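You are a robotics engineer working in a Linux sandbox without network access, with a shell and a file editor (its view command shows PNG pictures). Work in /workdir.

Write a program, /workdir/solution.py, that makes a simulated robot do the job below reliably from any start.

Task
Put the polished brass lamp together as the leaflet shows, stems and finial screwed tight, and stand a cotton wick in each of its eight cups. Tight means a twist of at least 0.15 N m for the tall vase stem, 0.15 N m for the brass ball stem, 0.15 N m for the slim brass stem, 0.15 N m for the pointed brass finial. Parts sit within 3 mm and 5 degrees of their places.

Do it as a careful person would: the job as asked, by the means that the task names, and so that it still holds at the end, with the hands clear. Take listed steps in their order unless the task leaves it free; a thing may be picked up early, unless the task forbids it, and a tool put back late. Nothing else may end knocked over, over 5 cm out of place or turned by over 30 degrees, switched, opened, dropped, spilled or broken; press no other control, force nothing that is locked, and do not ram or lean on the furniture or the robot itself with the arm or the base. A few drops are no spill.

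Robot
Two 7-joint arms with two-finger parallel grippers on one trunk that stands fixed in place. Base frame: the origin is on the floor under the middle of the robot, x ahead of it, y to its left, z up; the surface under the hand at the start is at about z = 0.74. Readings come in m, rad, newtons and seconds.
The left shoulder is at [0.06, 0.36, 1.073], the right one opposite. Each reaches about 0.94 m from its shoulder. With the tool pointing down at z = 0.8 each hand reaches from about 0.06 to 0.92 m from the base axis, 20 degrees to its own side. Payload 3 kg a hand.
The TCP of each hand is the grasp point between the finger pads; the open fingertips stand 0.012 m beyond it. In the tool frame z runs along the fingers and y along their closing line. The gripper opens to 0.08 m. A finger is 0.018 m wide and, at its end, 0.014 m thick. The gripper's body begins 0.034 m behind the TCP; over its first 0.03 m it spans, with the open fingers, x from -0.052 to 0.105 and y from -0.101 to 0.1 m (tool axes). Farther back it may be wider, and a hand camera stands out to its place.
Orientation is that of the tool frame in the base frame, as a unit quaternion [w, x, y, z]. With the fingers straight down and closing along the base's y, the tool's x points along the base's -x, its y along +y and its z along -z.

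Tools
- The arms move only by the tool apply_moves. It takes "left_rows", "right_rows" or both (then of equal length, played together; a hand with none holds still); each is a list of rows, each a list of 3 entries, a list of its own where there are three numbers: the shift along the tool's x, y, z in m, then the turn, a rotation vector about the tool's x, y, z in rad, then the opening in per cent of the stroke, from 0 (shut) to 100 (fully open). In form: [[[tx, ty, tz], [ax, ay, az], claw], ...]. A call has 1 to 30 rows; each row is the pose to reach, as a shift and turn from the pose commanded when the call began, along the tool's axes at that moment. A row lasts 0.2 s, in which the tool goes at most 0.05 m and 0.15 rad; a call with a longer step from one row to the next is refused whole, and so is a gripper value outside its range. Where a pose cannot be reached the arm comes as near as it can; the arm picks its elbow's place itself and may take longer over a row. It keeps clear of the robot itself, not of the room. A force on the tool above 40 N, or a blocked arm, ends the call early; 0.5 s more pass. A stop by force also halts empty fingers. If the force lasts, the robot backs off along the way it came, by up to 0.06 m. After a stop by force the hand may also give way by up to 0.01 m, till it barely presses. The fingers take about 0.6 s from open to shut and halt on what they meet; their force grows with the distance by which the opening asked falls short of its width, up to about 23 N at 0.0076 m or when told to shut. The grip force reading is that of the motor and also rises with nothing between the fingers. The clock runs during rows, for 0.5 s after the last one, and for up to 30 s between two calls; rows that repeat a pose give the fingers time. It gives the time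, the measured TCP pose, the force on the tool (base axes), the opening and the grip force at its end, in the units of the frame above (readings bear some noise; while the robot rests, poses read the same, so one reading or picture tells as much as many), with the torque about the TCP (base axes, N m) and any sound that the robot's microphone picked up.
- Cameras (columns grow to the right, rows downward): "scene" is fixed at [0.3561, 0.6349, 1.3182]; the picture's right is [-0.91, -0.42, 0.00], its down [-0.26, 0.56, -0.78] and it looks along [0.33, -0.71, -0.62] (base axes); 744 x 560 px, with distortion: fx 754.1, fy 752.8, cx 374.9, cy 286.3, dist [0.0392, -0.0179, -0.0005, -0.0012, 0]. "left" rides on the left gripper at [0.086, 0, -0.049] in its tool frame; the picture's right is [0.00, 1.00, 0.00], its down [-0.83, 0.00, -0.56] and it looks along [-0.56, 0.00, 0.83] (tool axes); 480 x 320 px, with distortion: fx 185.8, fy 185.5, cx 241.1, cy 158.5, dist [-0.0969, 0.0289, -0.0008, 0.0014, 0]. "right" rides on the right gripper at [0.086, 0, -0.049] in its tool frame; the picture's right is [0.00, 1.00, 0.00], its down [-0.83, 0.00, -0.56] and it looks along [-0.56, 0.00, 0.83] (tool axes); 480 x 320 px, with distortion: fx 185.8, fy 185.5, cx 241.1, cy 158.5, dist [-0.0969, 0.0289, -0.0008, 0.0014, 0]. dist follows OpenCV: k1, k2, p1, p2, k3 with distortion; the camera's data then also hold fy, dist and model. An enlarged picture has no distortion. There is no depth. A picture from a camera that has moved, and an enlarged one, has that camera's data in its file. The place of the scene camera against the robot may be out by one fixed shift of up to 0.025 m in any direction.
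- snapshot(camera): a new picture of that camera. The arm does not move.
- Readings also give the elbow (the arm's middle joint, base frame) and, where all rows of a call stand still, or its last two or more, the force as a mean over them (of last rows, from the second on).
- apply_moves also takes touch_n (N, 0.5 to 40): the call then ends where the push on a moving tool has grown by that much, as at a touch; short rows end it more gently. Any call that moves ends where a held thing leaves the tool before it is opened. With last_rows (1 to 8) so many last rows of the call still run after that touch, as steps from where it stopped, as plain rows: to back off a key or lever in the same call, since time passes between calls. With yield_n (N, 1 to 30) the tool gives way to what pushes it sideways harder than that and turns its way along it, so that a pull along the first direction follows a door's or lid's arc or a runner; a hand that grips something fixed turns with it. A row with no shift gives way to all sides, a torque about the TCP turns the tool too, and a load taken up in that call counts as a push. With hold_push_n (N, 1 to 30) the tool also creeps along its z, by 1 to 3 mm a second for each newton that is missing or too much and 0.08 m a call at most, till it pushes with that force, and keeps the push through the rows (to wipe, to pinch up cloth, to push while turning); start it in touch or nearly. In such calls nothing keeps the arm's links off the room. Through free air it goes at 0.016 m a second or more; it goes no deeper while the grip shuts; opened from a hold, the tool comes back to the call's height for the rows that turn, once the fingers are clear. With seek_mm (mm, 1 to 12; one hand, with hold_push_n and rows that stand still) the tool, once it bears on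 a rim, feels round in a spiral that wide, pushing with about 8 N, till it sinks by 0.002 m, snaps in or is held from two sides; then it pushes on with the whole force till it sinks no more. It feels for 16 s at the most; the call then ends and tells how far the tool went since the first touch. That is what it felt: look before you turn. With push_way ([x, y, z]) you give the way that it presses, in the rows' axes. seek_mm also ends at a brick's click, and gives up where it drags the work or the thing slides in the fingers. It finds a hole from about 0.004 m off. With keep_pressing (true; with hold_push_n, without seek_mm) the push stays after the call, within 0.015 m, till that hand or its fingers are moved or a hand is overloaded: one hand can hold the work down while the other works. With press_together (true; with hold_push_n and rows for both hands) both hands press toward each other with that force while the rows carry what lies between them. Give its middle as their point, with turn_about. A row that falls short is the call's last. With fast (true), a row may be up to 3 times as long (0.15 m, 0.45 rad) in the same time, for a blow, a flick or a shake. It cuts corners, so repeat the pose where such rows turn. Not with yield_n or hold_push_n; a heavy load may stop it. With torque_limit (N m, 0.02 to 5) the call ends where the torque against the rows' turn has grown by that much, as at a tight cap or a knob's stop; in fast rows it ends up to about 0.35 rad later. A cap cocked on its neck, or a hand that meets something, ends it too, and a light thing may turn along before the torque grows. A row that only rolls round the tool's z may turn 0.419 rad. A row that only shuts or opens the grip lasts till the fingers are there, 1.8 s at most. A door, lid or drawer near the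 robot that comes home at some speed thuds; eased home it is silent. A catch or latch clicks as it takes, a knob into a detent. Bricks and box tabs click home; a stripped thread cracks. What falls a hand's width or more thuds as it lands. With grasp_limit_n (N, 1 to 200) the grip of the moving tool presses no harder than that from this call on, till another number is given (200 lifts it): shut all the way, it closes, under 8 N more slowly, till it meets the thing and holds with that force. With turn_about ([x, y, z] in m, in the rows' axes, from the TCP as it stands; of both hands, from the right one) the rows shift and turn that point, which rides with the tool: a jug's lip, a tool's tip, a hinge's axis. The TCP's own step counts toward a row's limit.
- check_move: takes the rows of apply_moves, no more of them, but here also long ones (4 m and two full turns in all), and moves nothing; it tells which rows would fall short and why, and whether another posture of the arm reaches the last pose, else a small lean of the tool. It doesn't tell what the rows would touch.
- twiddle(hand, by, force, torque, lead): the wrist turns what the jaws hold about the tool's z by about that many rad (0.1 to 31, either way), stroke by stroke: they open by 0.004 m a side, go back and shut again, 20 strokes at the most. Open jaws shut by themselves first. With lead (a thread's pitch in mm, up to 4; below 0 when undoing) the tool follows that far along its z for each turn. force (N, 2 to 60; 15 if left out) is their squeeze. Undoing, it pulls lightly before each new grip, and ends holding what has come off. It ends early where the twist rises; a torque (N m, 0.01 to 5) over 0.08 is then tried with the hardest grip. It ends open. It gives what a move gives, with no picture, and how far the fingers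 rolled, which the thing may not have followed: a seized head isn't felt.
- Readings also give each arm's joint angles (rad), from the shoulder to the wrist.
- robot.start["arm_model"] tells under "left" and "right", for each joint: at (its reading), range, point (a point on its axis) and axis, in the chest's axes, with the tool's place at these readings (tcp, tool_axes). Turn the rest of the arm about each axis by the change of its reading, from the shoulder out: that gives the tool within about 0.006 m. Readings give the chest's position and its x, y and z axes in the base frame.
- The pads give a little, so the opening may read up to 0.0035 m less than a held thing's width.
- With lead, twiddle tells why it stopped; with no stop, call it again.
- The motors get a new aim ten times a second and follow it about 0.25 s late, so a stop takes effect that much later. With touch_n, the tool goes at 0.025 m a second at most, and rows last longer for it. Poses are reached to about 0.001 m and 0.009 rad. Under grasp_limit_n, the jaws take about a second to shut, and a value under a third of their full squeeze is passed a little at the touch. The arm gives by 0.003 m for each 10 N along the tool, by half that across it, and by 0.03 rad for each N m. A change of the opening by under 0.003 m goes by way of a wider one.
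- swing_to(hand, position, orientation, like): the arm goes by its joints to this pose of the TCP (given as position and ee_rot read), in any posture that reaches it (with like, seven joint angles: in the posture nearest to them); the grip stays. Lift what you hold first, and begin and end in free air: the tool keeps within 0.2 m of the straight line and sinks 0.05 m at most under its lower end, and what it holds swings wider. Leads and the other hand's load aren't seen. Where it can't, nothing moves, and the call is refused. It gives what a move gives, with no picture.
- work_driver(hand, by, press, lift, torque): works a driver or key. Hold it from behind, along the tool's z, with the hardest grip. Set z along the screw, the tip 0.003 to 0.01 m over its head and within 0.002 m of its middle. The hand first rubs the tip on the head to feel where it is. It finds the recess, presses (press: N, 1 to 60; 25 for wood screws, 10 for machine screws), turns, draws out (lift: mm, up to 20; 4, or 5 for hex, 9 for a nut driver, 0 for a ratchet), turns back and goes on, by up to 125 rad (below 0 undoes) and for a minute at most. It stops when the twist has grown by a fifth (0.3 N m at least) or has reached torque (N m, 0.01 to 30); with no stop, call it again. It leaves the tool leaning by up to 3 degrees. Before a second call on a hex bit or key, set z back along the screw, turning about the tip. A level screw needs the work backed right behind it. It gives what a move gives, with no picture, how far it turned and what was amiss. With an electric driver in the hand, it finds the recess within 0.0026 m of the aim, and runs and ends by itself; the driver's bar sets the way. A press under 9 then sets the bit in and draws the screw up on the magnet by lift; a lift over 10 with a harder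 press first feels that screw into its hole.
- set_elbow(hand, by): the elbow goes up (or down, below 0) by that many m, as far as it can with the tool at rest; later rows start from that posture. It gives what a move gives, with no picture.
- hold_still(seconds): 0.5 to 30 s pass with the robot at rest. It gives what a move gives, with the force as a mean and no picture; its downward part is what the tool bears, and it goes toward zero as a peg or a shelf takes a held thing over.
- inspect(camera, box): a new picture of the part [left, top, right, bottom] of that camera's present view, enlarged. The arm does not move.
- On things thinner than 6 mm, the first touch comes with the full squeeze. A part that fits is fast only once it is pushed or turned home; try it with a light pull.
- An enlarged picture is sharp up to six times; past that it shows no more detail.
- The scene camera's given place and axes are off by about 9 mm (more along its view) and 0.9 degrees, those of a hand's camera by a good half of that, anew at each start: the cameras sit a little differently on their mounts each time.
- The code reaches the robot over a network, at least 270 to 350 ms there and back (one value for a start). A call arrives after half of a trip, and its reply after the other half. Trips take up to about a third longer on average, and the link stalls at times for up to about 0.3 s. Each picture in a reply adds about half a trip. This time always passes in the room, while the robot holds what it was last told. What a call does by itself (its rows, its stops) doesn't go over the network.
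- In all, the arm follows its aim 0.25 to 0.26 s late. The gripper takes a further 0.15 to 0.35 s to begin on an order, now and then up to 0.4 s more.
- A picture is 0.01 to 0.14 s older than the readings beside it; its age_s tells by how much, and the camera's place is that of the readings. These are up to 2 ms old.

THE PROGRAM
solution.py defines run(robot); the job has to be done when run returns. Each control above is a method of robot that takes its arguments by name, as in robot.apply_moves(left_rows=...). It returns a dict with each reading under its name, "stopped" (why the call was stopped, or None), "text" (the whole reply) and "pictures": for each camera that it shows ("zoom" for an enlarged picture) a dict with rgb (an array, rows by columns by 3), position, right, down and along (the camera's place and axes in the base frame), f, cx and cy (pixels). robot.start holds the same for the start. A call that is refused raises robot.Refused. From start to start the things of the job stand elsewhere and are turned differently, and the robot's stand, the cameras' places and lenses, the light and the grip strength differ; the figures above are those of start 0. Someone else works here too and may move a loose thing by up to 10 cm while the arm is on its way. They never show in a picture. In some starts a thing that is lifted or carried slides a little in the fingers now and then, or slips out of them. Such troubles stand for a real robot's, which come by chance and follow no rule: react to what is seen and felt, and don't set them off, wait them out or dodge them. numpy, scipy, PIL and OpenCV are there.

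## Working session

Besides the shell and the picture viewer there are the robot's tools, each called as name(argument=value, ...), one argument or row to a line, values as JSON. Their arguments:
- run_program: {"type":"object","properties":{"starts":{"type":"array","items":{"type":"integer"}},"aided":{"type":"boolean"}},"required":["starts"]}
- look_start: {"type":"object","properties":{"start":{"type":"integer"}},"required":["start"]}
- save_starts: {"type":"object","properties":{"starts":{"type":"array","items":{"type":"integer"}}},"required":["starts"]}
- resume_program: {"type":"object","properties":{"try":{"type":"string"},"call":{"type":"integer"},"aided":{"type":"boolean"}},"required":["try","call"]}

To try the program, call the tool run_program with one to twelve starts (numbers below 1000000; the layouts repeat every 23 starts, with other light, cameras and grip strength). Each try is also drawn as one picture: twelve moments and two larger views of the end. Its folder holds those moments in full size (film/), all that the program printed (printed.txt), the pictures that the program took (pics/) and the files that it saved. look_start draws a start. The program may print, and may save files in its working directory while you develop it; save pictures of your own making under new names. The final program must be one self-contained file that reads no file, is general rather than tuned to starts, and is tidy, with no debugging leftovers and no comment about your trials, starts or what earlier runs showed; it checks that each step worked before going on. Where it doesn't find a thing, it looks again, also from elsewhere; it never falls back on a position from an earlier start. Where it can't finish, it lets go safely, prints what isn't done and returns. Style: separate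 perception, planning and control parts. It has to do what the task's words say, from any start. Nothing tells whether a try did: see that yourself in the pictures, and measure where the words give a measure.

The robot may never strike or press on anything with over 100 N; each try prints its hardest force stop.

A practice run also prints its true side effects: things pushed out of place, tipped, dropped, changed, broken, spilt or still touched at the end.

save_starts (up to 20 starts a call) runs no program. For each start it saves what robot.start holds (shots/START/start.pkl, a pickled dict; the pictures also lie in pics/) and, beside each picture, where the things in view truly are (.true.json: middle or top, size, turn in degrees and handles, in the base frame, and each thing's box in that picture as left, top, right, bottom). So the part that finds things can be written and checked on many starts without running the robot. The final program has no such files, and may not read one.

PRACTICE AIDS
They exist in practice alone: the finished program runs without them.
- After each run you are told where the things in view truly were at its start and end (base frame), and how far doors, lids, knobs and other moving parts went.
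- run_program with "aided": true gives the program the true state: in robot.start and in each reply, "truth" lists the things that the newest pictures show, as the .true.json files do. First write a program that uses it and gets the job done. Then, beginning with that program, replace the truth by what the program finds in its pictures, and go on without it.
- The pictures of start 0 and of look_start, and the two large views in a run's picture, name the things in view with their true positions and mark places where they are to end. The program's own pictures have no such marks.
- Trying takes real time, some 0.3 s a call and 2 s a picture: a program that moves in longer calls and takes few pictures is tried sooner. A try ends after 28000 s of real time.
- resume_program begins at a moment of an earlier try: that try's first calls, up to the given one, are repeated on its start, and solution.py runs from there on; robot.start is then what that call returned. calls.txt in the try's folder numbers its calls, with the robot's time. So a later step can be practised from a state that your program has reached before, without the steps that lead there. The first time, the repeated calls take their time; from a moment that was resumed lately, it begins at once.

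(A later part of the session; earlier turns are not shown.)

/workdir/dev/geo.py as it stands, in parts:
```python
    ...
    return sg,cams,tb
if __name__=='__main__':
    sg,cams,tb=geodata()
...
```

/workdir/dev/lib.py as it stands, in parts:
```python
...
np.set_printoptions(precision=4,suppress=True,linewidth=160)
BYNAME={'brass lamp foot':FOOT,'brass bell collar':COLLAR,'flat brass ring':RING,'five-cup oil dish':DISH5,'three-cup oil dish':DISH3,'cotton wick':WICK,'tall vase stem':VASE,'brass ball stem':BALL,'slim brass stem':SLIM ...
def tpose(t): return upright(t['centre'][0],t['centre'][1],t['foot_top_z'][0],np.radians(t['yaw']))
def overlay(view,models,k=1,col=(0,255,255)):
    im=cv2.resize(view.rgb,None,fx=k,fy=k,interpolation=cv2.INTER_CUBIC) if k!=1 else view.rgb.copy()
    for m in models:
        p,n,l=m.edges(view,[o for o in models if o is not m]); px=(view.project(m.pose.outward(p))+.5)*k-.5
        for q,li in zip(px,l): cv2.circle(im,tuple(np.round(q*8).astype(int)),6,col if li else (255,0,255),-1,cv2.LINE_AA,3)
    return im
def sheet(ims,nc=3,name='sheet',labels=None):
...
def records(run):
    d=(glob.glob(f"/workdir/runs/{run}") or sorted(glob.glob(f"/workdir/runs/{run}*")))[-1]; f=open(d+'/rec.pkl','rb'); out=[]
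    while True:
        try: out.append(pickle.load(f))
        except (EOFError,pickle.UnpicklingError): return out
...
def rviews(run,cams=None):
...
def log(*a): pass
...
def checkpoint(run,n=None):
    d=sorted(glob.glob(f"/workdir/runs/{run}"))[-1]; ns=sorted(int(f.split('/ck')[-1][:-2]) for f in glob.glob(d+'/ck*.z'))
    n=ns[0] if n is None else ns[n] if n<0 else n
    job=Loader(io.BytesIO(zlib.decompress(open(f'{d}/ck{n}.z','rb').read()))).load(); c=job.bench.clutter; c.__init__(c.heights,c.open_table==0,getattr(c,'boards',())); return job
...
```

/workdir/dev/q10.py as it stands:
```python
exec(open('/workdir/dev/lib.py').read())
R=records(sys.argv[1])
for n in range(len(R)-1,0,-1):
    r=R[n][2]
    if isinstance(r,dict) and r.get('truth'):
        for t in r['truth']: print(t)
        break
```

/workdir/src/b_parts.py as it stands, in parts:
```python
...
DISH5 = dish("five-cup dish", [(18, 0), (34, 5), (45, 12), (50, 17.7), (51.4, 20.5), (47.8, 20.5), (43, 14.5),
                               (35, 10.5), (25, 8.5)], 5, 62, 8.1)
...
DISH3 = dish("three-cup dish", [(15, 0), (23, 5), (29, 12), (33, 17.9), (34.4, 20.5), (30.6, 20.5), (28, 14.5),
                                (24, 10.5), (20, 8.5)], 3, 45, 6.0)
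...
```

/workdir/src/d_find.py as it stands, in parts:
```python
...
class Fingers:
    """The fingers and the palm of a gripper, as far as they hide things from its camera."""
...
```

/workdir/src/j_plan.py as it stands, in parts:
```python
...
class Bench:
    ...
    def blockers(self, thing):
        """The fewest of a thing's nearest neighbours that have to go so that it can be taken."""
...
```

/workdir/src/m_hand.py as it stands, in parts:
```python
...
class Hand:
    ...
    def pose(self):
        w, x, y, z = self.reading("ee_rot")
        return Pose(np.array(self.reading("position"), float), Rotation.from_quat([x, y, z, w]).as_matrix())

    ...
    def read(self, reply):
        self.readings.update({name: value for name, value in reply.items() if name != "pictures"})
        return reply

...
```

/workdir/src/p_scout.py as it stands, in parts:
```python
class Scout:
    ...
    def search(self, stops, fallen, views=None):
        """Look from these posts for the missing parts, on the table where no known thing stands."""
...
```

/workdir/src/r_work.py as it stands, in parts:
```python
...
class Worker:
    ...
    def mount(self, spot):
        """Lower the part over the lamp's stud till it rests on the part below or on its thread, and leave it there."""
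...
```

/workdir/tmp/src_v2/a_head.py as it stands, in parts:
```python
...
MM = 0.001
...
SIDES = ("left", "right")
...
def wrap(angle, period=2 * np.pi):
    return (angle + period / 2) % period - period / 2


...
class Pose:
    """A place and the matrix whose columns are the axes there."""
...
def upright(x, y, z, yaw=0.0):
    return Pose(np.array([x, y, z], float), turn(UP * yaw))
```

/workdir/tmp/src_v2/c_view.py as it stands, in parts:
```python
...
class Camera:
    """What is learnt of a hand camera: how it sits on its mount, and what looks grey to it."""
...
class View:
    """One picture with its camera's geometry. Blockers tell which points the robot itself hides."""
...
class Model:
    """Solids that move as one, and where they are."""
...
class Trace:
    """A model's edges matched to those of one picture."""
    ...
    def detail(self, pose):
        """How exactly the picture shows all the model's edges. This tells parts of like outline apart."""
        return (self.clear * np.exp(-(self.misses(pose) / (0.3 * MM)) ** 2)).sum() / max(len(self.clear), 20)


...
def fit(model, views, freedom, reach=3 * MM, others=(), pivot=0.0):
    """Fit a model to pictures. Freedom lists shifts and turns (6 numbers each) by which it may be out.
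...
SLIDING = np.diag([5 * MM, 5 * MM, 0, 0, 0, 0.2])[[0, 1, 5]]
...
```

```bash
cd /workdir && cat > dev/chk.py <<'E'
"""chk.py RUN [a b]: wick offsets from their cups, by the truth in the replies"""
exec(open('/workdir/dev/lib.py').read())
def geometry(T):
    by={}
    for t in T: by.setdefault(t['name'],[]).append(t)
    out=[]
    stems=[by[n][0] for n in ('tall vase stem','brass ball stem','slim brass stem','brass lamp foot') if n in by]
    ball=by.get('brass ball stem')
    if not ball: return None
    ax=np.mean([s['centre'][:2] for s in stems if np.hypot(*(np.array(s['centre'][:2])-ball[0]['centre'][:2]))<.005],0)
    for name,n,r,z in (('five-cup oil dish',5,.062,.956),('three-cup oil dish',3,.045,1.046)):
        if name not in by or by[name][0]['centre'][2]<.9: continue
        yaw=by[name][0]['yaw']
        W=[w for w in by.get('cotton wick',[]) if abs(w['centre'][2]-z)<.02]
        best=None
        for off in (-90,90):
            res=[]
            for w in W:
                d=np.array(w['centre'][:2])-ax; a=np.degrees(np.arctan2(d[1],d[0]))
                res.append((round(a),round((np.hypot(*d)-r)*1e3,1),round(float(np.radians(wrap(a-yaw-off,360/n))*r*1e3),1),round((w['centre'][2]-z)*1e3),w['tilt']))
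            c=sum(abs(x[2]) for x in res)
            if best is None or c<best[0]: best=c,sorted(res),yaw+off
        out.append((n,best[2]%(360/n),[tuple(map(float,x)) for x in best[1]]))
    return ax,out
if __name__=='__main__':
    R=records(sys.argv[1]); last=None
    rng=range(int(sys.argv[2]),min(len(R),int(sys.argv[3])+1)) if len(sys.argv)>2 else range(len(R)-1,0,-1)
    for n in rng:
        r=R[n][2]
        if isinstance(r,dict) and r.get('truth'):
            g=geometry(r['truth'])
            if g and g[1]:
                s=str(g[1]).replace('.0,',',').replace('.0)',')')
                if s!=last: print(n,R[n][0][:5],g[0].round(4),s)
                last=s
                if len(sys.argv)<=2: break
E
python dev/chk.py 018_start7 380 900; for s in 0 12 15 18 1 11 3; do echo $s; python dev/chk.py 018_start$s; done
```

```text
380 apply [ 0.63  -0.007] [(5, 42, [])]
382 apply [ 0.63  -0.007] [(5, 43, [])]
408 apply [ 0.63  -0.007] [(5, 43, [(46, 0.9, 2.9, 8, 0)])]
409 apply [ 0.63  -0.007] [(5, 43, [(44, 0.9, 1.5, 9, 0)])]
410 apply [ 0.63  -0.007] [(5, 43, [(44, 2.4, 1.5, 1, 0)])]
411 apply [ 0.63  -0.007] [(5, 43, [(44, 2.4, 1.5, 0, 0)])]
429 apply [ 0.63  -0.007] [(5, 43, [(44, 2.4, 1.5, 0, 0), (118, 4.6, 2.9, 8, 0)])]
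430 apply [ 0.63  -0.007] [(5, 45, [(46, 2.4, 0.7, 0, 0), (118, 2.4, 0.8, 1, 0)])]
431 apply [ 0.63  -0.007] [(5, 45, [(46, 2.4, 0.7, 0, 0), (118, 2.4, 0.8, 0, 0)])]
450 apply [ 0.63  -0.007] [(5, 45, [(-173, 0.5, -1.8, 8, 0), (46, 2.4, 0.7, 0, 0), (118, 2.4, 0.8, 0, 0)])]
451 apply [ 0.63  -0.007] [(5, 45, [(-173, 0.5, -1.8, 1, 0), (46, 2.4, 0.7, 0, 0), (118, 2.4, 0.8, 0, 0)])]
452 apply [ 0.63  -0.007] [(5, 45, [(-173, 0.5, -1.8, 0, 0), (46, 2.4, 0.7, 0, 0), (118, 2.4, 0.8, 0, 0)])]
470 apply [ 0.63  -0.007] [(5, 45, [(-173, 0.5, -1.8, 0, 0), (-99, -0.2, -0.3, 10, 0), (46, 2.4, 0.7, 0, 0), (118, 2.4, 0.8, 0, 0)])]
471 apply [ 0.63  -0.007] [(5, 45, [(-173, 0.5, -1.8, 0, 0), (-99, -0.2, -0.3, 1, 0), (46, 2.4, 0.7, 0, 0), (118, 2.4, 0.8, 0, 0)])]
472 apply [ 0.63  -0.007] [(5, 45, [(-173, 0.5, -1.8, 0, 0), (-99, -0.2, -0.3, 0, 0), (46, 2.4, 0.7, 0, 0), (118, 2.4, 0.8, 0, 0)])]
487 apply [ 0.63  -0.007] [(5, 45, [(-173, 0.5, -1.8, 0, 0), (-99, -0.2, -0.3, 0, 0), (-25, 1.1, 1.8, 19, 0), (46, 2.4, 0.7, 0, 0), (118, 2.4, 0.8, 0, 0)])]
490 apply [ 0.63  -0.007] [(5, 45, [(-173, 0.5, -1.8, 0, 0), (-99, -0.2, -0.3, 0, 0), (-26, -0.7, 0.9, 9, 0), (46, 2.4, 0.7, 0, 0), (118, 2.4, 0.8, 0, 0)])]
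491 apply [ 0.63  -0.007] [(5, 45, [(-173, 0.5, -1.8, 0, 0), (-99, -0.2, -0.3, 0, 0), (-27, -1.6, 0.5, 1, 0), (46, 2.4, 0.7, 0, 0), (118, 2.4, 0.8, 0, 0)])]
492 apply [ 0.63  -0.007] [(5, 45, [(-173, 0.5, -1.8, 0, 0), (-99, -0.2, -0.3, 0, 0), (-27, -1.6, 0.5, 0, 0), (46, 2.4, 0.7, 0, 0), (118, 2.4, 0.8, 0, 0)])]
518 apply [ 0.6298 -0.0078] [(5, 45, [(-173, 0.2, -2.5, 0, 0), (-99, -1, -0.2, 0, 0), (-26, -1.7, 1.3, 0, 0), (46, 3.1, 1, 0, 0), (117, 3, 0.3, 0, 0)])]
521 apply [ 0.63   -0.0068] [(5, 45, [(-172, 0.5, -1.5, 0, 0), (-99, 0.1, -0.3, 0, 0), (-27, -1.5, 0.2, 0, 0), (45, 2.2, 0.5, 0, 0), (118, 2.2, 0.9, 0, 0)])]
523 apply [ 0.6302 -0.007 ] [(5, 45, [(-173, 0.8, -1.8, 0, 0), (-100, -0.1, -0.6, 0, 0), (-27, -1.8, 0.4, 0, 0), (46, 2.2, 0.9, 0, 0), (118, 2.5, 1, 0, 0)])]
525 apply [ 0.63  -0.007] [(5, 45, [(-172, 0.6, -0.8, 0, 0), (-99, -0.2, -0.3, 0, 0), (-27, -1.6, 0.5, 0, 0), (46, 2.4, 0.7, 0, 0), (118, 2.4, 0.8, 0, 0)])]
531 twidd [ 0.63  -0.007] [(5, 45, [(-172, 0.6, -0.8, 0, 0), (-99, -0.2, -0.3, 0, 0), (-27, -1.2, -0.4, 0, 0), (46, 2.4, 0.7, 0, 0), (118, 2.4, 0.8, 0, 0)])]
533 twidd [ 0.63  -0.007] [(5, 42, [(-174, 0.3, -0.5, 0, 0), (-102, -0.6, -0.2, 0, 0), (-30, -1.1, 0.5, 0, 0), (43, 2.4, 1.2, 0, 0), (116, 2.4, 1.9, 0, 0)])]
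535 twidd [ 0.63  -0.007] [(5, 42, [(-175, 0.2, -1.5, 0, 0), (-102, -0.6, -0.2, 0, 0), (-30, -1.1, 0.5, 0, 0), (43, 2.4, 1.2, 0, 0), (116, 2.4, 1.9, 0, 0)])]
576 apply [ 0.63  -0.007] [(5, 42, [(-175, 0.2, -1.5, 0, 0), (-102, -0.6, -0.2, 0, 0), (-30, -1.1, 0.5, 0, 0), (43, 2.4, 1.2, 1, 0), (116, 2.4, 1.9, 0, 0)])]
578 apply [ 0.63  -0.007] [(5, 42, [(-175, 0.2, -1.5, 0, 0), (-102, -0.6, -0.2, 0, 0), (-30, -1.1, 0.5, 0, 0), (45, 1.6, 3.2, 9, 0), (116, 2.4, 1.9, 0, 0)])]
579 apply [ 0.63  -0.007] [(5, 42, [(-175, 0.2, -1.5, 0, 0), (-102, -0.6, -0.2, 0, 0), (-30, -1.1, 0.5, 0, 0), (116, 2.4, 1.9, 0, 0)])]
586 apply [ 0.63  -0.007] [(5, 42, [(-175, 0.2, -1.5, 0, 0), (-102, -0.6, -0.2, 0, 0), (-30, -1.1, 0.5, 0, 0), (43, 1, 1.2, 9, 0), (116, 2.4, 1.9, 0, 0)])]
587 apply [ 0.63  -0.007] [(5, 42, [(-175, 0.2, -1.5, 0, 0), (-102, -0.6, -0.2, 0, 0), (-30, -1.1, 0.5, 0, 0), (45, 1.6, 3.2, 9, 0), (116, 2.4, 1.9, 0, 0)])]
588 apply [ 0.63  -0.007] [(5, 42, [(-175, 0.2, -1.5, 0, 0), (-102, -0.6, -0.2, 0, 0), (-30, -1.1, 0.5, 0, 0), (45, 0.2, 3.2, 9, 0), (116, 2.4, 1.9, 0, 0)])]
589 apply [ 0.63  -0.007] [(5, 42, [(-175, 0.2, -1.5, 0, 0), (-102, -0.6, -0.2, 0, 0), (-30, -1.1, 0.5, 0, 0), (44, 0.9, 2.5, 2, 0), (116, 2.4, 1.9, 0, 0)])]
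590 apply [ 0.63  -0.007] [(5, 42, [(-175, 0.2, -1.5, 0, 0), (-102, -0.6, -0.2, 0, 0), (-30, -1.1, 0.5, 0, 0), (44, 0.9, 2.5, 0, 0), (116, 2.4, 1.9, 0, 0)])]
598 apply [ 0.63  -0.007] [(5, 42, [(-175, 0.2, -1.5, 0, 0), (-102, -0.6, -0.2, 0, 0), (-30, -1.1, 0.5, 0, 0), (44, 0.9, 2.5, 0, 0), (116, 2.4, 1.9, 1, 1)])]
600 apply [ 0.63  -0.007] [(5, 42, [(-175, 0.2, -1.5, 0, 0), (-102, -0.6, -0.2, 0, 0), (-30, -1.1, 0.5, 0, 0), (44, 0.9, 2.5, 0, 0), (115, 2.9, 0.6, 9, 1)])]
601 apply [ 0.63  -0.007] [(5, 42, [(-175, 0.2, -1.5, 0, 0), (-102, -0.6, -0.2, 0, 0), (-30, -1.1, 0.5, 0, 0), (44, 0.9, 2.5, 0, 0)])]
610 apply [ 0.63  -0.007] [(5, 42, [(-175, 0.2, -1.5, 0, 0), (-102, -0.6, -0.2, 0, 0), (-30, -1.1, 0.5, 0, 0), (44, 0.9, 2.5, 0, 0), (120, 7.5, 6.8, 11, 1)])]
611 apply [ 0.63  -0.007] [(5, 42, [(-175, 0.2, -1.5, 0, 0), (-102, -0.6, -0.2, 0, 0), (-30, -1.1, 0.5, 0, 0), (44, 0.9, 2.5, 0, 0), (121, 6.6, 7.2, 7, 1)])]
612 apply [ 0.63  -0.007] [(5, 42, [(-175, 0.2, -1.5, 0, 0), (-102, -0.6, -0.2, 0, 0), (-30, -1.1, 0.5, 0, 0), (44, 0.9, 2.5, 0, 0)])]
637 apply [ 0.63  -0.007] [(5, 42, [(-175, 0.2, -1.5, 0, 0), (-102, -0.6, -0.2, 0, 0), (-30, -1.1, 0.5, 0, 0), (44, 0.9, 2.5, 0, 0), (116, 2.4, 1.9, 9, 0)])]
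638 apply [ 0.63  -0.007] [(5, 42, [(-175, 0.2, -1.5, 0, 0), (-102, -0.6, -0.2, 0, 0), (-30, -1.1, 0.5, 0, 0), (44, 0.9, 2.5, 0, 0), (116, 1.5, 2.3, 8, 0)])]
639 apply [ 0.63  -0.007] [(5, 42, [(-175, 0.2, -1.5, 0, 0), (-102, -0.6, -0.2, 0, 0), (-30, -1.1, 0.5, 0, 0), (44, 0.9, 2.5, 0, 0), (115, 0.6, 0.6, 10, 0)])]
640 apply [ 0.63  -0.007] [(5, 42, [(-175, 0.2, -1.5, 0, 0), (-102, -0.6, -0.2, 0, 0), (-30, -1.1, 0.5, 0, 0), (44, 0.9, 2.5, 0, 0), (114, 1.6, 0.2, 1, 0)])]
641 apply [ 0.63  -0.007] [(5, 42, [(-175, 0.2, -1.5, 0, 0), (-102, -0.6, -0.2, 0, 0), (-30, -1.1, 0.5, 0, 0), (44, 0.9, 2.5, 0, 0), (114, 1.6, 0.2, 0, 0)])]
653 apply [ 0.63  -0.007] [(5, 42, [(-175, 0.2, -1.5, 0, 0), (-102, -0.6, -0.2, 0, 0), (-30, -1.1, 0.5, 0, 0), (44, 0.9, 2.5, 0, 0), (114, 1.6, 0.2, 0, 0)]), (3, 69, [])]
660 apply [ 0.63  -0.007] [(5, 42, [(-175, 0.2, -1.5, 0, 0), (-102, -0.6, -0.2, 0, 0), (-30, -1.1, 0.5, 0, 0), (44, 0.9, 2.5, 0, 0), (114, 1.6, 0.2, 0, 0)]), (3, 65, [])]
692 twidd [ 0.63  -0.007] [(5, 42, [(-174, 0.3, -0.5, 0, 0), (-102, -0.6, -0.2, 0, 0), (-30, -1.1, 0.5, 0, 0), (44, 0.9, 2.5, 0, 0), (114, 1.6, 0.2, 0, 0)]), (3, 66, [])]
696 twidd [ 0.63  -0.007] [(5, 42, [(-175, 0.2, -1.5, 0, 0), (-102, -0.6, -0.2, 0, 0), (-30, -2, 0, 0, 0), (45, 0.2, 3.2, 0, 0), (114, 1.6, 0.2, 0, 0)]), (3, 68, [])]
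698 twidd [ 0.63  -0.007] [(5, 42, [(-175, 0.2, -1.5, 0, 0), (-102, -0.6, -0.2, 0, 0), (-30, -2, 0, 0, 0), (45, 0.2, 3.2, 0, 0), (115, 2, 1, 0, 0)]), (3, 64, [])]
722 apply [ 0.63  -0.007] [(5, 42, [(-175, 0.2, -1.5, 0, 0), (-102, -0.6, -0.2, 0, 0), (-30, -2, 0, 0, 0), (45, 0.2, 3.2, 0, 0), (115, 2, 1, 0, 0)]), (3, 64, [(62, -0.7, -1.8, 8, 0)])]
723 apply [ 0.63  -0.007] [(5, 42, [(-175, 0.2, -1.5, 0, 0), (-102, -0.6, -0.2, 0, 0), (-30, -2, 0, 0, 0), (45, 0.2, 3.2, 0, 0), (115, 2, 1, 0, 0)]), (3, 64, [(64, 0.6, -0, 10, 0)])]
724 apply [ 0.63  -0.007] [(5, 42, [(-175, 0.2, -1.5, 0, 0), (-102, -0.6, -0.2, 0, 0), (-30, -2, 0, 0, 0), (45, 0.2, 3.2, 0, 0), (115, 2, 1, 0, 0)]), (3, 64, [(63, -0.3, -0.4, 8, 0)])]
725 apply [ 0.63  -0.007] [(5, 42, [(-175, 0.2, -1.5, 0, 0), (-102, -0.6, -0.2, 0, 0), (-30, -2, 0, 0, 0), (45, 0.2, 3.2, 0, 0), (115, 2, 1, 0, 0)]), (3, 64, [(63, -0.3, -0.4, 1, 0)])]
726 apply [ 0.63  -0.007] [(5, 42, [(-175, 0.2, -1.5, 0, 0), (-102, -0.6, -0.2, 0, 0), (-30, -2, 0, 0, 0), (45, 0.2, 3.2, 0, 0), (115, 2, 1, 0, 0)]), (3, 64, [(63, -0.3, -0.4, 0, 0)])]
740 apply [ 0.63  -0.007] [(5, 42, [(-175, 0.2, -1.5, 0, 0), (-102, -0.6, -0.2, 0, 0), (-30, -2, 0, 0, 0), (45, 0.2, 3.2, 0, 0), (115, 2, 1, 0, 0)]), (3, 64, [(-125, 202.7, 40.1, 9, 0), (63, -0.3, -0.4, 0, 0)])]
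741 apply [ 0.63  -0.007] [(5, 42, [(-175, 0.2, -1.5, 0, 0), (-102, -0.6, -0.2, 0, 0), (-30, -2, 0, 0, 0), (45, 0.2, 3.2, 0, 0), (115, 2, 1, 0, 0)]), (3, 64, [(63, -0.3, -0.4, 0, 0)])]
747 apply [ 0.63  -0.007] [(5, 42, [(-175, 0.2, -1.5, 0, 0), (-102, -0.6, -0.2, 0, 0), (-30, -2, 0, 0, 0), (45, 0.2, 3.2, 0, 0), (115, 2, 1, 0, 0)]), (3, 64, [(-175, 1.2, 0.8, 9, 0), (63, -0.3, -0.4, 0, 0)])]
748 apply [ 0.63  -0.007] [(5, 42, [(-175, 0.2, -1.5, 0, 0), (-102, -0.6, -0.2, 0, 0), (-30, -2, 0, 0, 0), (45, 0.2, 3.2, 0, 0), (115, 2, 1, 0, 0)]), (3, 64, [(-175, 0.2, 0.8, 2, 0), (63, -0.3, -0.4, 0, 0)])]
749 apply [ 0.63  -0.007] [(5, 42, [(-175, 0.2, -1.5, 0, 0), (-102, -0.6, -0.2, 0, 0), (-30, -2, 0, 0, 0), (45, 0.2, 3.2, 0, 0), (115, 2, 1, 0, 0)]), (3, 64, [(-175, 0.2, 0.8, 0, 0), (63, -0.3, -0.4, 0, 0)])]
767 apply [ 0.63  -0.007] [(5, 42, [(-175, 0.2, -1.5, 0, 0), (-102, -0.6, -0.2, 0, 0), (-30, -2, 0, 0, 0), (45, 0.2, 3.2, 0, 0), (115, 2, 1, 0, 0)]), (3, 64, [(-175, 0.2, 0.8, 0, 0), (-55, 0.2, 0.9, 9, 0), (63, -0.3, -0.4, 0, 0)])]
768 apply [ 0.63  -0.007] [(5, 42, [(-175, 0.2, -1.5, 0, 0), (-102, -0.6, -0.2, 0, 0), (-30, -2, 0, 0, 0), (45, 0.2, 3.2, 0, 0), (115, 2, 1, 0, 0)]), (3, 64, [(-175, 0.2, 0.8, 0, 0), (-57, 0.5, -0.5, 10, 0), (63, -0.3, -0.4, 0, 0)])]
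769 apply [ 0.63  -0.007] [(5, 42, [(-175, 0.2, -1.5, 0, 0), (-102, -0.6, -0.2, 0, 0), (-30, -2, 0, 0, 0), (45, 0.2, 3.2, 0, 0), (115, 2, 1, 0, 0)]), (3, 64, [(-175, 0.2, 0.8, 0, 0), (-56, 1, 0.3, 1, 0), (63, -0.3, -0.4, 0, 0)])]
770 apply [ 0.63  -0.007] [(5, 42, [(-175, 0.2, -1.5, 0, 0), (-102, -0.6, -0.2, 0, 0), (-30, -2, 0, 0, 0), (45, 0.2, 3.2, 0, 0), (115, 2, 1, 0, 0)]), (3, 64, [(-175, 0.2, 0.8, 0, 0), (-56, 1, 0.3, 0, 0), (63, -0.3, -0.4, 0, 0)])]
0
828 apply [ 0.638 -0.019] [(5, 39, [(-177, -0.9, -0.2, 0, 0), (-104, -0.2, 1, 0, 0), (-33, 1, 0.3, 0, 0), (39, -0.2, 0.1, 0, 0), (112, 0.4, 0.7, 0, 0)]), (3, 63, [(-177, 0, -0.4, 0, 0), (-57, 0.5, 0.3, 0, 0), (62, 0.2, -0.5, 0, 0)])]
12
725 apply [ 0.651 -0.001] [(5, 47, [(-169, 1.2, -0, 0, 0), (-97, -0.5, -0.5, 0, 0), (-25, -0.3, 0.1, 0, 0), (47, -0.4, -0, 0, 0), (119, -0.2, 0.1, 0, 0)]), (3, 118, [(-122, -0.1, -0.2, 0, 0), (-3, 0, -0.4, 0, 0), (117, 1.1, -0.7, 0, 0)])]
15
705 apply [0.621 0.04 ] [(5, 39, [(-176, -0.9, 0.8, 0, 0), (-105, 0.1, 0.1, 0, 0), (38, 0, -1.3, 0, 0), (112, -0.5, 1.1, 0, 0)]), (3, 108, [(-132, 1, -0.3, 0, 0), (-13, 0.1, -0.6, 0, 0), (108, 0.2, 0, 0, 0)])]
18
751 apply [0.51 0.09] [(5, 54, [(-160, 0.6, 1.7, 0, 0), (-89, 1, 1, 0, 0), (-20, 1, -2.7, 0, 0), (52, -0.8, -2.6, 0, 0), (126, -0.4, -0.3, 0, 0)]), (3, 6, [(-113, -1.5, 0.8, 0, 0), (8, 0.4, 1.3, 0, 0), (124, 1, -1.3, 0, 0)])]
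1
766 apply [0.522 0.091] [(5, 59, [(-158, -0.5, -1.1, 0, 0), (-85, 0.2, -0.4, 0, 0), (-11, 1.2, 2.2, 0, 0), (59, 0.8, 0.4, 0, 0), (131, 1.8, 0.2, 0, 0)]), (3, 108, [(-134, 1, -1.7, 0, 0), (-10, 0.7, 1.5, 0, 0), (109, 1.5, 0.6, 0, 0)])]
11
728 apply [0.611 0.06 ] [(5, 39, [(-177, 0.1, -0.2, 0, 0), (-105, -0.9, -0.2, 0, 0), (-34, -0.1, -1.6, 0, 0), (42, -0.4, 2.9, 0, 0), (114, 0.2, 2.9, 0, 0)]), (3, 69, [(-171, 0.5, -0.1, 0, 0), (-49, 1.1, 1.3, 0, 0), (67, -0.6, -1.2, 0, 0)])]
3
775 apply [ 0.5   -0.041] [(5, 28, [(-115, -1.2, 0.8, 0, 0), (-44, -1.2, 0.4, 0, 0), (29, -0.2, 1.1, 0, 0), (101, 0.2, 1.2, 0, 0), (170, 2, -2.1, 0, 0)]), (3, 51, [(-70, 0.9, -0.5, 0, 0), (51, -0.2, 0.3, 0, 0), (170, 0.7, -0.8, 0, 0)])]
```

```bash
cd /workdir && sed -n 505,560p runs/018_start7/log.txt | cut -c1-220; cat dev/v1.py
```

```text
#380 1046s apply l n21 [0.6536, -0.0223, 1.0365] F [-0.3, -0.4, -4.3] w 0.0258 42.0  
#381 inspect
> hold five-cup_dish[ 654.2  -22.4 1003.3] P[ 655.   -22.8 1002.4][-0.1  0.  39.6] 0.6704 0.521 0.001221 P[-2.1  0.1 33.9][-0.4 -0.1 70.2]
#382 1048s apply l n5 [0.6533, -0.0233, 1.0369] F [0.0, -0.5, -5.0] w 0.0258 42.8  
#383 inspect
> hold five-cup_dish[ 654.7  -23.9 1003.3] P[ 654.7  -23.8 1003.2][-0.   0.1 40.1] 0.6695 0.671 3.202e-05 P[-2.1  0.2 33.9][-0.4 -0.1 70.2]
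#384 inspect
> sight ball_stem[629.7  -8.6 884. ] P[629.5  -6.5 884. ][  0.    0.  110.1] 0.8777
#385 1052s apply l n7 [0.6267, -0.0063, 1.022] F [-0.3, 0.5, -4.3] w 0.0258 41.8  
#386 inspect
> hold five-cup_dish[628.5  -7.2 988.4] P[628.6  -7.2 988.3][-0.   0.1 40.1] 0.6514 0.6634 4.586e-05 P[-2.1  0.2 33.9][-0.4 -0.1 70.2]
#387 1055s apply l n7 [0.628, -0.0054, 1.0006] F [-0.6, 0.6, -5.0] w 0.0258 41.8  
#388 1058s apply l n10 [0.6285, -0.0059, 0.9932] F [-0.3, 0.1, -4.1] w 0.0258 42.2 {'touch_n': 2.5} 
> peck False [ 0.79 -0.19 -3.71]
#389 1063s apply l n19 [0.6286, -0.0059, 0.9569] F [0.3, -0.1, -2.8] w 0.0258 41.9 {'touch_n': 5} ['stopped in row 19 (left hand): the force on the tool changed by as much as was asked; the commanded pose now l']
> rest [  0.96  -0.21 -40.  ] -0.001004
#390 1065s apply l n1 [0.6277, -0.0055, 0.9572] F [0.1, 0.9, -0.3] w 0.0399 0.0  
#391 1067s apply l n10 [0.6285, -0.0055, 1.0362] F [1.3, -0.1, -0.3] w 0.0399 0.1  
#392 inspect
> sight five-cup_dish[629.5  -6.5 924. ] P[629.6  -6.3 924. ][ 0.   0.  40.1] 0.5706
== checkpoint 392 cpu 161
> WICK cotton_wick[487.8   8.7 740. ] left 0.2 0.8673
#393 1073s apply l n14 [0.4878, 0.0086, 0.8716] F [0.0, 0.3, 0.9] w 0.0327 0.1  
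#394 inspect
> sight cotton_wick[487.8   8.7 740. ] P[486.9   8.8 740. ][ 0.  0. -0.] 1
#395 1078s apply l n19 [0.4869, 0.0091, 0.7969] F [0.4, -0.8, -0.1] w 0.0327 0.1 {'touch_n': 6} 
#396 inspect
> sight cotton_wick[486.9   8.8 740. ] P[486.6   9.2 740. ][ 0.  0. -0.] 1
> both cotton_wick[486.6   9.2 740. ] P[486.6   9.2 740. ][ 0.  0. -0.]
#397 1082s apply l n9 [0.4881, 0.0094, 0.7609] F [0.0, -0.2, 0.0] w 0.0327 0.1 {'touch_n': 6} 
#398 1084s apply l n1 [0.488, 0.0094, 0.7608] F [0.2, 0.2, 1.0] w 0.0182 6.8 {'grasp_limit_n': 8} 
#399 inspect
> gripped cotton_wick[486.6   9.2 740. ] P[487.1  10.2 740. ][ 0.  0. -0.] 0.9151
> held cotton_wick[487.6  10.1 739.9] P[ 5.   0.3 20.3][ 4.  11.2 39.9]
#400 1086s apply l n7 [0.4867, 0.0094, 0.7686] F [0.0, 0.0, 0.7] w 0.0182 6.9  
#401 1089s apply l n10 [0.4874, 0.008, 0.8712] F [0.4, 0.0, -0.1] w 0.0182 6.5  
#402 1094s apply l n20 [0.6778, 0.032, 1.0108] F [1.0, -0.4, 0.8] w 0.0182 6.9  
#403 inspect
> hold cotton_wick[676.7  32.9 989.7] P[676.7  32.9 989.3][-0.1 -0.2  9.8] 0.9123 0.8393 0.0004675 P[ 5.1  0.3 20.8][ 4.  11.2 39.9]
#404 inspect
> sight five-cup_dish[629.6  -6.3 924. ] P[629.5  -5.5 924. ][ 0.   0.  45.1] 0.5005
#405 1098s apply l n7 [0.6748, 0.0369, 0.9799] F [-1.2, 0.4, 0.3] w 0.0182 6.6  
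#406 inspect
> hold cotton_wick[673.8  37.6 959.1] P[673.8  37.6 958.6][-0.1 -0.2  9.8] 0.875 0.8393 0.0005027 P[ 5.1  0.3 20.8][ 4.  11.2 39.9]
#407 inspect
> floor [1.22 0.43 0.  ]
#408 1101s apply l n8 [0.6742, 0.0383, 0.9677] F [-0.5, -0.4, 1.6] w 0.0182 7.0  
#409 1104s apply l n8 [0.6748, 0.0374, 0.9683] F [0.4, -0.4, 0.4] w 0.0182 6.6  
#410 1106s apply l n5 [0.6759, 0.0381, 0.9607] F [-0.1, 0.4, -0.5] w 0.0182 6.9 {'touch_n': 3} 
> cup [0.8  0.02 0.58]
#411 1107s apply l n1 [0.6761, 0.0378, 0.9599] F [-1.2, -0.1, -1.0] w 0.032 0.1  
#412 1109s apply l n8 [0.6752, 0.0378, 1.0105] F [0.6, 0.0, -0.6] w 0.032 0.1  
#413 inspect
> sight cotton_wick[674.5  38.8 939.2] P[675.1  38.7 939.2][ 0.  0. -0.] 0.9347
> wick 0.0002791 0.01741
== checkpoint 413 cpu 163
exec(open('/workdir/dev/lib.py').read())
ims=[];labs=[]
for a in sys.argv[1:]:
    run,ns=a.split(':'); V,_=rviews(run)
    for n in ns.split(','):
        v=V[int(n)] if int(n)<0 else next(v for v in V if v.n==int(n)); ims.append(v.rgb); labs.append(f'{run} #{v.n}')
sheet(ims,3,labels=labs)
```

```bash
cd /workdir && cat > dev/v2.py <<'E'
exec(open('/workdir/dev/lib.py').read())
job=checkpoint('018_start7',413)
cams={s:job.hands[s].camera for s in SIDES}
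V,_=rviews('018_start7',cams); V={v.n:v for v in V}
dish=job.bench.lamp.parts[-1]; print(dish.pose.at,np.degrees(dish.pose.yaw))
for s in SIDES: print(s,cams[s].mount.at,Rotation.from_matrix(cams[s].mount.axes).as_rotvec())
ims=[]
for n in (392,404,407,413):
    ims.append(overlay(V[n],[dish.model],2))
sheet(ims,2)
E
python dev/v2.py
```

```text
[ 0.6295 -0.0055  0.924 ] 45.05924338388734
left [-0.0044 -0.0043  0.0006] [ 0.0036 -0.0024  0.0093]
right [-0.0019 -0.0014 -0.0072] [ 0.0042 -0.0038  0.0101]
```

View /workdir/tmp/sheet.png

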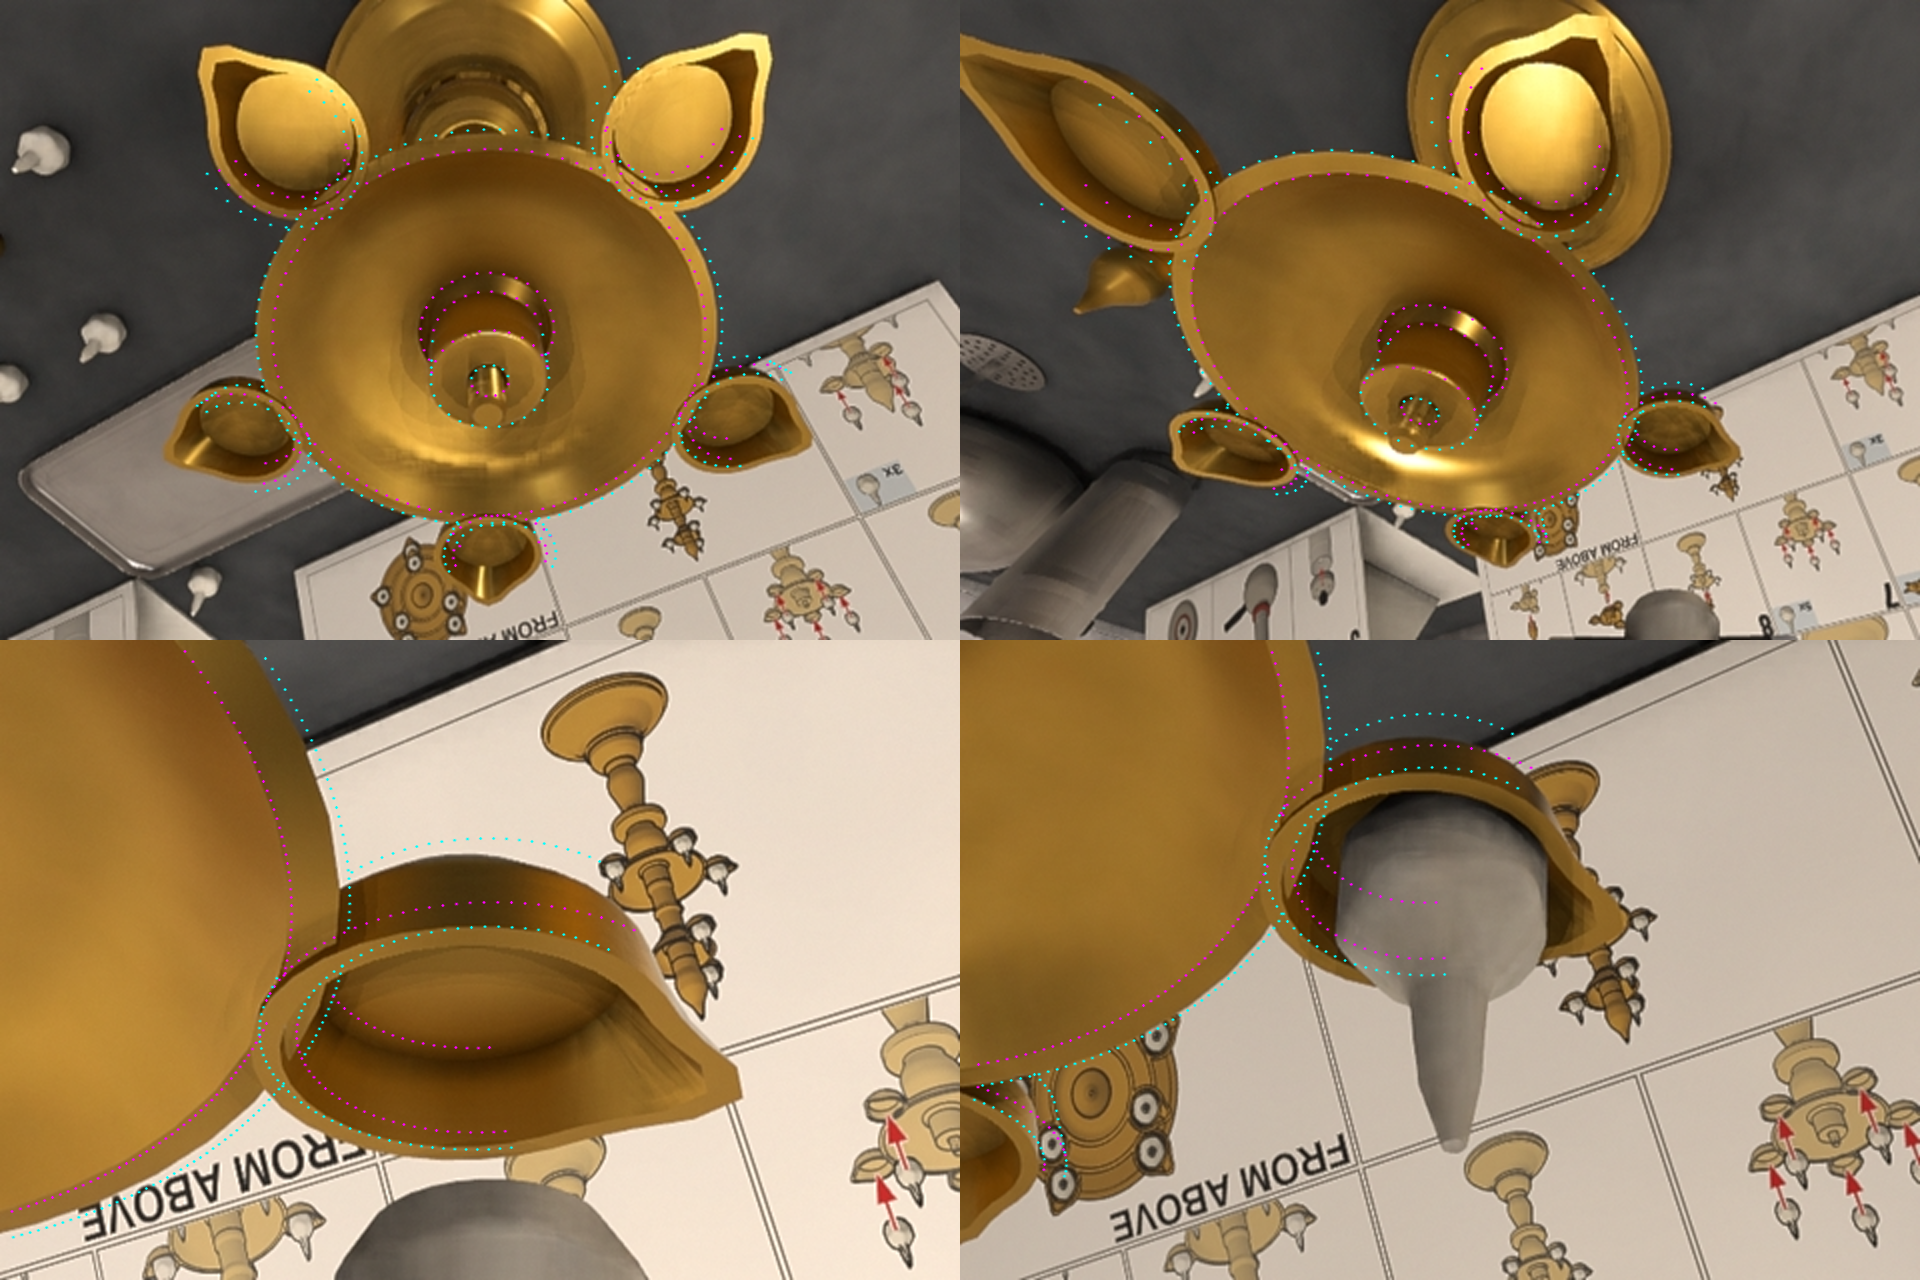

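```bash
cd /workdir && python dev/q10.py 018_start11 | grep dish; cat > dev/d1.py <<'E'
"""collect dish sightings of run 018 with truth"""
exec(open('/workdir/dev/lib.py').read())
import re
out=[]
for s in (0,7,12,15,18,1,11,3):
    run=f'018_start{s}'
    job=checkpoint(run,-1); cams={k:job.hands[k].camera for k in SIDES}
    R=records(run); V,_=rviews(run,cams); V={v.n:v for v in V}
    L=open(f'/workdir/runs/{run}/log.txt').read().split('\n')
    cks=sorted(int(f.split('/ck')[-1][:-2]) for f in glob.glob(f'/workdir/runs/{run}/ck*.z'))
    n=0
    for l in L:
        m=re.match(r'#(\d+) ',l)
        if m: n=int(m.group(1))
        m=re.match(r'> (sight|confirm|floor|wick) ?(\S+?(?=\[))?',l)
        if m and n in V and (m.group(1) in('floor','wick') or 'dish' in (m.group(2) or '')):
            T=next(R[k][2]['truth'] for k in range(n,0,-1) if isinstance(R[k][2],dict) and R[k][2].get('truth') and R[k][0] not in('inspect','snapshot'))
            v=V[n]
            out.append(dict(s=s,n=n,kind=m.group(1),line=l,truth=T,ck=max(c for c in cks if c<n),ck2=min([c for c in cks if c>=n] or [cks[-1]]),
                 pic=list(R[n][2]['pictures'].values())[0],side=v.side,tool=v.tool,opening=v.blockers[0].opening,mount=(cams[v.side].mount.at,cams[v.side].mount.axes),grey=cams[v.side].grey))
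    print(s,len(out))
for o in out: o['tool']=(o['tool'].at,o['tool'].axes)
pickle.dump(out,open('/workdir/tmp/dish018.pkl','wb'))
E
python dev/d1.py; sed -n 1,200p src/i_space.py | grep -n "class Lamp" ; grep -n "class Lamp" -A75 src/j_plan.py
```

```text
{'name': 'five-cup oil dish', 'centre': [0.615, 0.057, 0.938], 'size': [0.147, 0.142, 0.028], 'yaw': 57.0, 'tilt': 0, 'foot_top_z': [0.924, 0.952]}
{'name': 'three-cup oil dish', 'centre': [0.6, 0.058, 1.028], 'size': [0.107, 0.097, 0.028], 'yaw': -81.0, 'tilt': 0, 'foot_top_z': [1.014, 1.042]}
0 50
7 117
12 170
15 220
18 273
1 327
11 379
3 429
10:class Lamp:
11-    """The parts that are together so far, from the foot up, the wick in each filled cup, and which parts are tight."""
12-
13-    parts: list
14-    wicks: dict = field(default_factory=dict)
15-    tight: set = field(default_factory=set)
16-
17-    @property
18-    def things(self):
19-        return self.parts + list(self.wicks.values())
20-
21-    @property
22-    def seat(self):
23-        """Where the next part is to rest."""
24-        return self.parts[-1].pose.outward(UP * self.parts[-1].part.seat)
25-
26-    @property
27-    def next_part(self):
28-        return BRASS_PARTS[len(self.parts)] if len(self.parts) < len(BRASS_PARTS) else None
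29-
30-    @property
31-    def stem(self):
32-        """The part whose stud stands out at the top."""
33-        return next(thing for thing in self.parts[::-1] if thing.part is FOOT or thing.part.lead)
34-
35-    @property
36-    def tip(self):
37-        return self.stem.ends[1]
38-
39-    def perch(self, part):
40-        """Where the next part comes to rest when it is let down over the stud: on the seat, or on its thread."""
41-        return self.seat + UP * part.turns * part.lead * MM
42-
43-    @property
44-    def twist(self):
45-        """By how much a cup of the upper dish misses being over one of the lower."""
46-        return wrap(self.dishes[-1].pose.yaw - self.dishes[0].pose.yaw, 2 * np.pi / 15)
47-
48-    @property
49-    def turns_left(self):
50-        """How many turns the top part is from its seat."""
51-        below, top = self.parts[-2:]
52-        return (top.pose.at[2] - below.pose.at[2] - below.part.seat) / (top.part.lead * MM)
53-
54-    @property
55-    def dishes(self):
56-        return [thing for thing in self.parts if thing.part.cups]
57-
58-    @property
59-    def empty_cups(self):
60-        """The cups that are due a wick, each as a dish and a number. The upper ones wait for the finial."""
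61-        dishes = self.dishes if self.parts[-1].part is FINIAL else self.dishes[:1]
62-        return [(dish, cup) for dish in dishes for cup in range(len(dish.part.cups)) if (dish, cup) not in self.wicks]
63-
64-    def place(self, thing, pose):
65-        """Take over where one of the parts was seen. The whole lamp shifts with it, and wicks turn with their dish."""
66-        shift = (pose.at - thing.pose.at) * (1, 1, 0)
67-        if thing.part.cups:
68-            slip = wrap(pose.yaw - thing.pose.yaw, 2 * np.pi / len(thing.part.cups))
69-            thing.pose = upright(*thing.pose.at, thing.pose.yaw + slip)
70-        for other in self.parts:
71-            other.pose = other.pose.shifted(shift)
72-        for (dish, cup), wick in self.wicks.items():
73-            wick.pose = Pose(dish.floor_of(cup))
74-
75-    def grown(self, count):
76-        """The lamp as it will be with so many parts."""
77-        lamp = Lamp(list(self.parts), dict(self.wicks))
78-        for part in BRASS_PARTS[len(lamp.parts):count]:
79-            lamp.parts.append(Thing(part, Pose(lamp.seat)))
80-        return lamp
81-
82-
83-@dataclass
84-class Spot:
85-    """A place where a part is taken or left: what is round it, and how the hand may work there.
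```

```bash
cd /workdir && cat > dev/d2.py <<'E'
exec(open('/workdir/dev/lib.py').read())
import re
D=pickle.load(open('/workdir/tmp/dish018.pkl','rb'))
def mk(o):
    c=Camera(); c.mount=Pose(*o['mount']); c.grey=o['grey']
    return View(dict(o['pic'],rgb=cv2.imdecode(o['pic']['rgb'],1)),c,[Fingers(Pose(*o['tool']),o['opening'])])
def true_dish(o,part):
    name='five-cup oil dish' if part is DISH5 else 'three-cup oil dish'
    return next((t for t in o['truth'] if t['name']==name),None)
_ck={}
def ck(o,which='ck'):
    k=o['s'],o[which]
    if k not in _ck: _ck[k]=checkpoint(f"018_start{o['s']}",o[which])
    return _ck[k]
def cases():
    for o in D:
        if o['kind'] not in('sight','confirm'): continue
        part=DISH5 if 'five' in o['line'] else DISH3
        t=true_dish(o,part)
        if t is None: continue
        m=re.search(r'P\[(.*?)\]\[(.*?)\] (\S+)',o['line']); at=np.array(m.group(1).split(),float)/1e3; yaw=float(m.group(2).split()[2])
        if abs(at[2]-t['foot_top_z'][0])>.003: continue
        b=ck(o,'ck2' if at[2]>.8 else 'ck').bench
        others=[x.model for x in b.lamp.things if x.part is not part and x.pose.at[2]>at[2]-.05] if at[2]>.8 else []
        if at[2]>.8:
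            b0=ck(o).bench
            others=[x.model for x in b0.lamp.things if x.part is not part and x.pose.at[2]>at[2]-.05]
        yield o,part,at,yaw,t['yaw']-90,float(m.group(3)),others
if __name__=='__main__':
    E=[]
    for o,part,at,yaw,ty,sup,others in cases():
        e=wrap(yaw-ty,360/len(part.cups)); E.append((part is DISH5,at[2]>.8,e))
        if abs(e)>1.6: print(o['s'],o['n'],part.name,at[2],'%.1f'%e,sup)
    E=np.array(E)
    for a in (1,0):
        for b in (0,1):
            x=E[(E[:,0]==a)&(E[:,1]==b),2]; print(a,b,len(x),x.mean().round(2),x.std().round(2),abs(x).max().round(1))
E
python dev/d2.py
```

```text
7 372 five-cup dish 0.74 -2.3 0.7057
7 374 five-cup dish 0.74 -2.2 0.6609
7 392 five-cup dish 0.924 -2.9 0.5706
7 404 five-cup dish 0.924 2.1 0.5005
7 425 five-cup dish 0.924 2.2 0.4733
7 542 five-cup dish 0.924 2.1 0.6292
7 582 five-cup dish 0.924 2.4 0.5706
7 606 five-cup dish 0.924 2.2 0.5695
7 633 five-cup dish 0.924 2.4 0.5686
7 645 three-cup dish 0.74 -3.4 0.7477
7 647 three-cup dish 0.74 -3.3 0.7745
7 663 three-cup dish 1.014 4.0 0.744
7 677 three-cup dish 1.014 -3.1 0.7564
7 703 five-cup dish 0.924 2.0 0.6346
12 498 three-cup dish 0.74 3.3 0.7571
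12 500 three-cup dish 0.74 3.4 0.7407
12 508 three-cup dish 0.74 3.0 0.7092
12 510 three-cup dish 0.74 3.2 0.7578
12 512 three-cup dish 0.74 3.2 0.7798
12 530 three-cup dish 1.014 3.4 0.6715
12 605 three-cup dish 1.014 3.0 0.7103
15 547 three-cup dish 0.74 3.7 0.7262
15 549 three-cup dish 0.74 3.5 0.7656
15 565 three-cup dish 1.014 3.0 0.6142
18 374 five-cup dish 0.74 -2.1 0.7115
18 376 five-cup dish 0.74 -2.2 0.66
18 392 five-cup dish 0.924 3.5 0.5744
18 405 five-cup dish 0.924 -3.6 0.4901
18 426 five-cup dish 0.924 -3.0 0.6343
18 446 five-cup dish 0.924 -2.1 0.6381
1 390 five-cup dish 0.924 2.9 0.6744
1 403 five-cup dish 0.924 3.2 0.4943
1 569 three-cup dish 0.74 -3.0 0.7405
1 571 three-cup dish 0.74 -2.9 0.7683
11 390 five-cup dish 0.74 -2.2 0.7077
11 392 five-cup dish 0.74 -2.2 0.6711
11 408 five-cup dish 0.924 -2.1 0.6976
11 421 five-cup dish 0.924 3.0 0.7164
11 441 five-cup dish 0.924 2.7 0.6606
11 551 five-cup dish 0.924 1.9 0.5905
11 575 three-cup dish 0.74 -3.3 0.7539
11 577 three-cup dish 0.74 -3.3 0.7952
11 593 three-cup dish 1.014 -3.5 0.7298
11 605 three-cup dish 1.014 -3.3 0.727
3 608 three-cup dish 0.74 3.2 0.7153
3 610 three-cup dish 0.74 3.1 0.766
1 0 16 -0.93 1.01 2.3
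1 1 85 0.14 1.25 3.6
0 0 19 0.61 2.84 3.7
0 1 56 -0.03 1.21 4.0
```

```bash
cd /workdir && cat > dev/d3.py <<'E'
exec(open('/workdir/dev/d2.py').read().split("if __name__")[0])
ims=[]
for o,part,at,yaw,ty,sup,others in cases():
    if (o['s'],o['n']) in ((12,498),(12,500),(11,593),(7,392)):
        v=mk(o); row=[]
        for d in np.arange(-5,5.1,1):
            p,s=fit(Model(part.solids,upright(*at,np.radians(ty+d))),[v],SLIDING[:2],1.5*MM,others)
            row.append('%.2f/%.2f'%(s,Trace(v,Model(part.solids,p),MM,others).detail(p)))
            if d==0: ims.append(overlay(v,[Model(part.solids,p)],2))
        print(o['s'],o['n'],*row)
sheet(ims,2)
E
python dev/d3.py
```

```text
7 392 0.50/0.27 0.52/0.27 0.58/0.32 0.48/0.27 0.65/0.34 0.67/0.35 0.49/0.28 0.57/0.32 0.51/0.28 0.50/0.27 0.49/0.27
12 498 0.65/0.54 0.73/0.54 0.70/0.53 0.59/0.51 0.72/0.53 0.92/0.73 0.67/0.53 0.60/0.51 0.75/0.57 0.73/0.53 0.67/0.53
12 500 0.69/0.43 0.73/0.45 0.70/0.47 0.67/0.44 0.81/0.48 0.92/0.62 0.71/0.46 0.68/0.44 0.75/0.46 0.72/0.47 0.66/0.43
11 593 0.67/0.37 0.73/0.38 0.72/0.37 0.66/0.36 0.83/0.41 0.87/0.48 0.75/0.38 0.65/0.35 0.77/0.41 0.74/0.37 0.70/0.35
```

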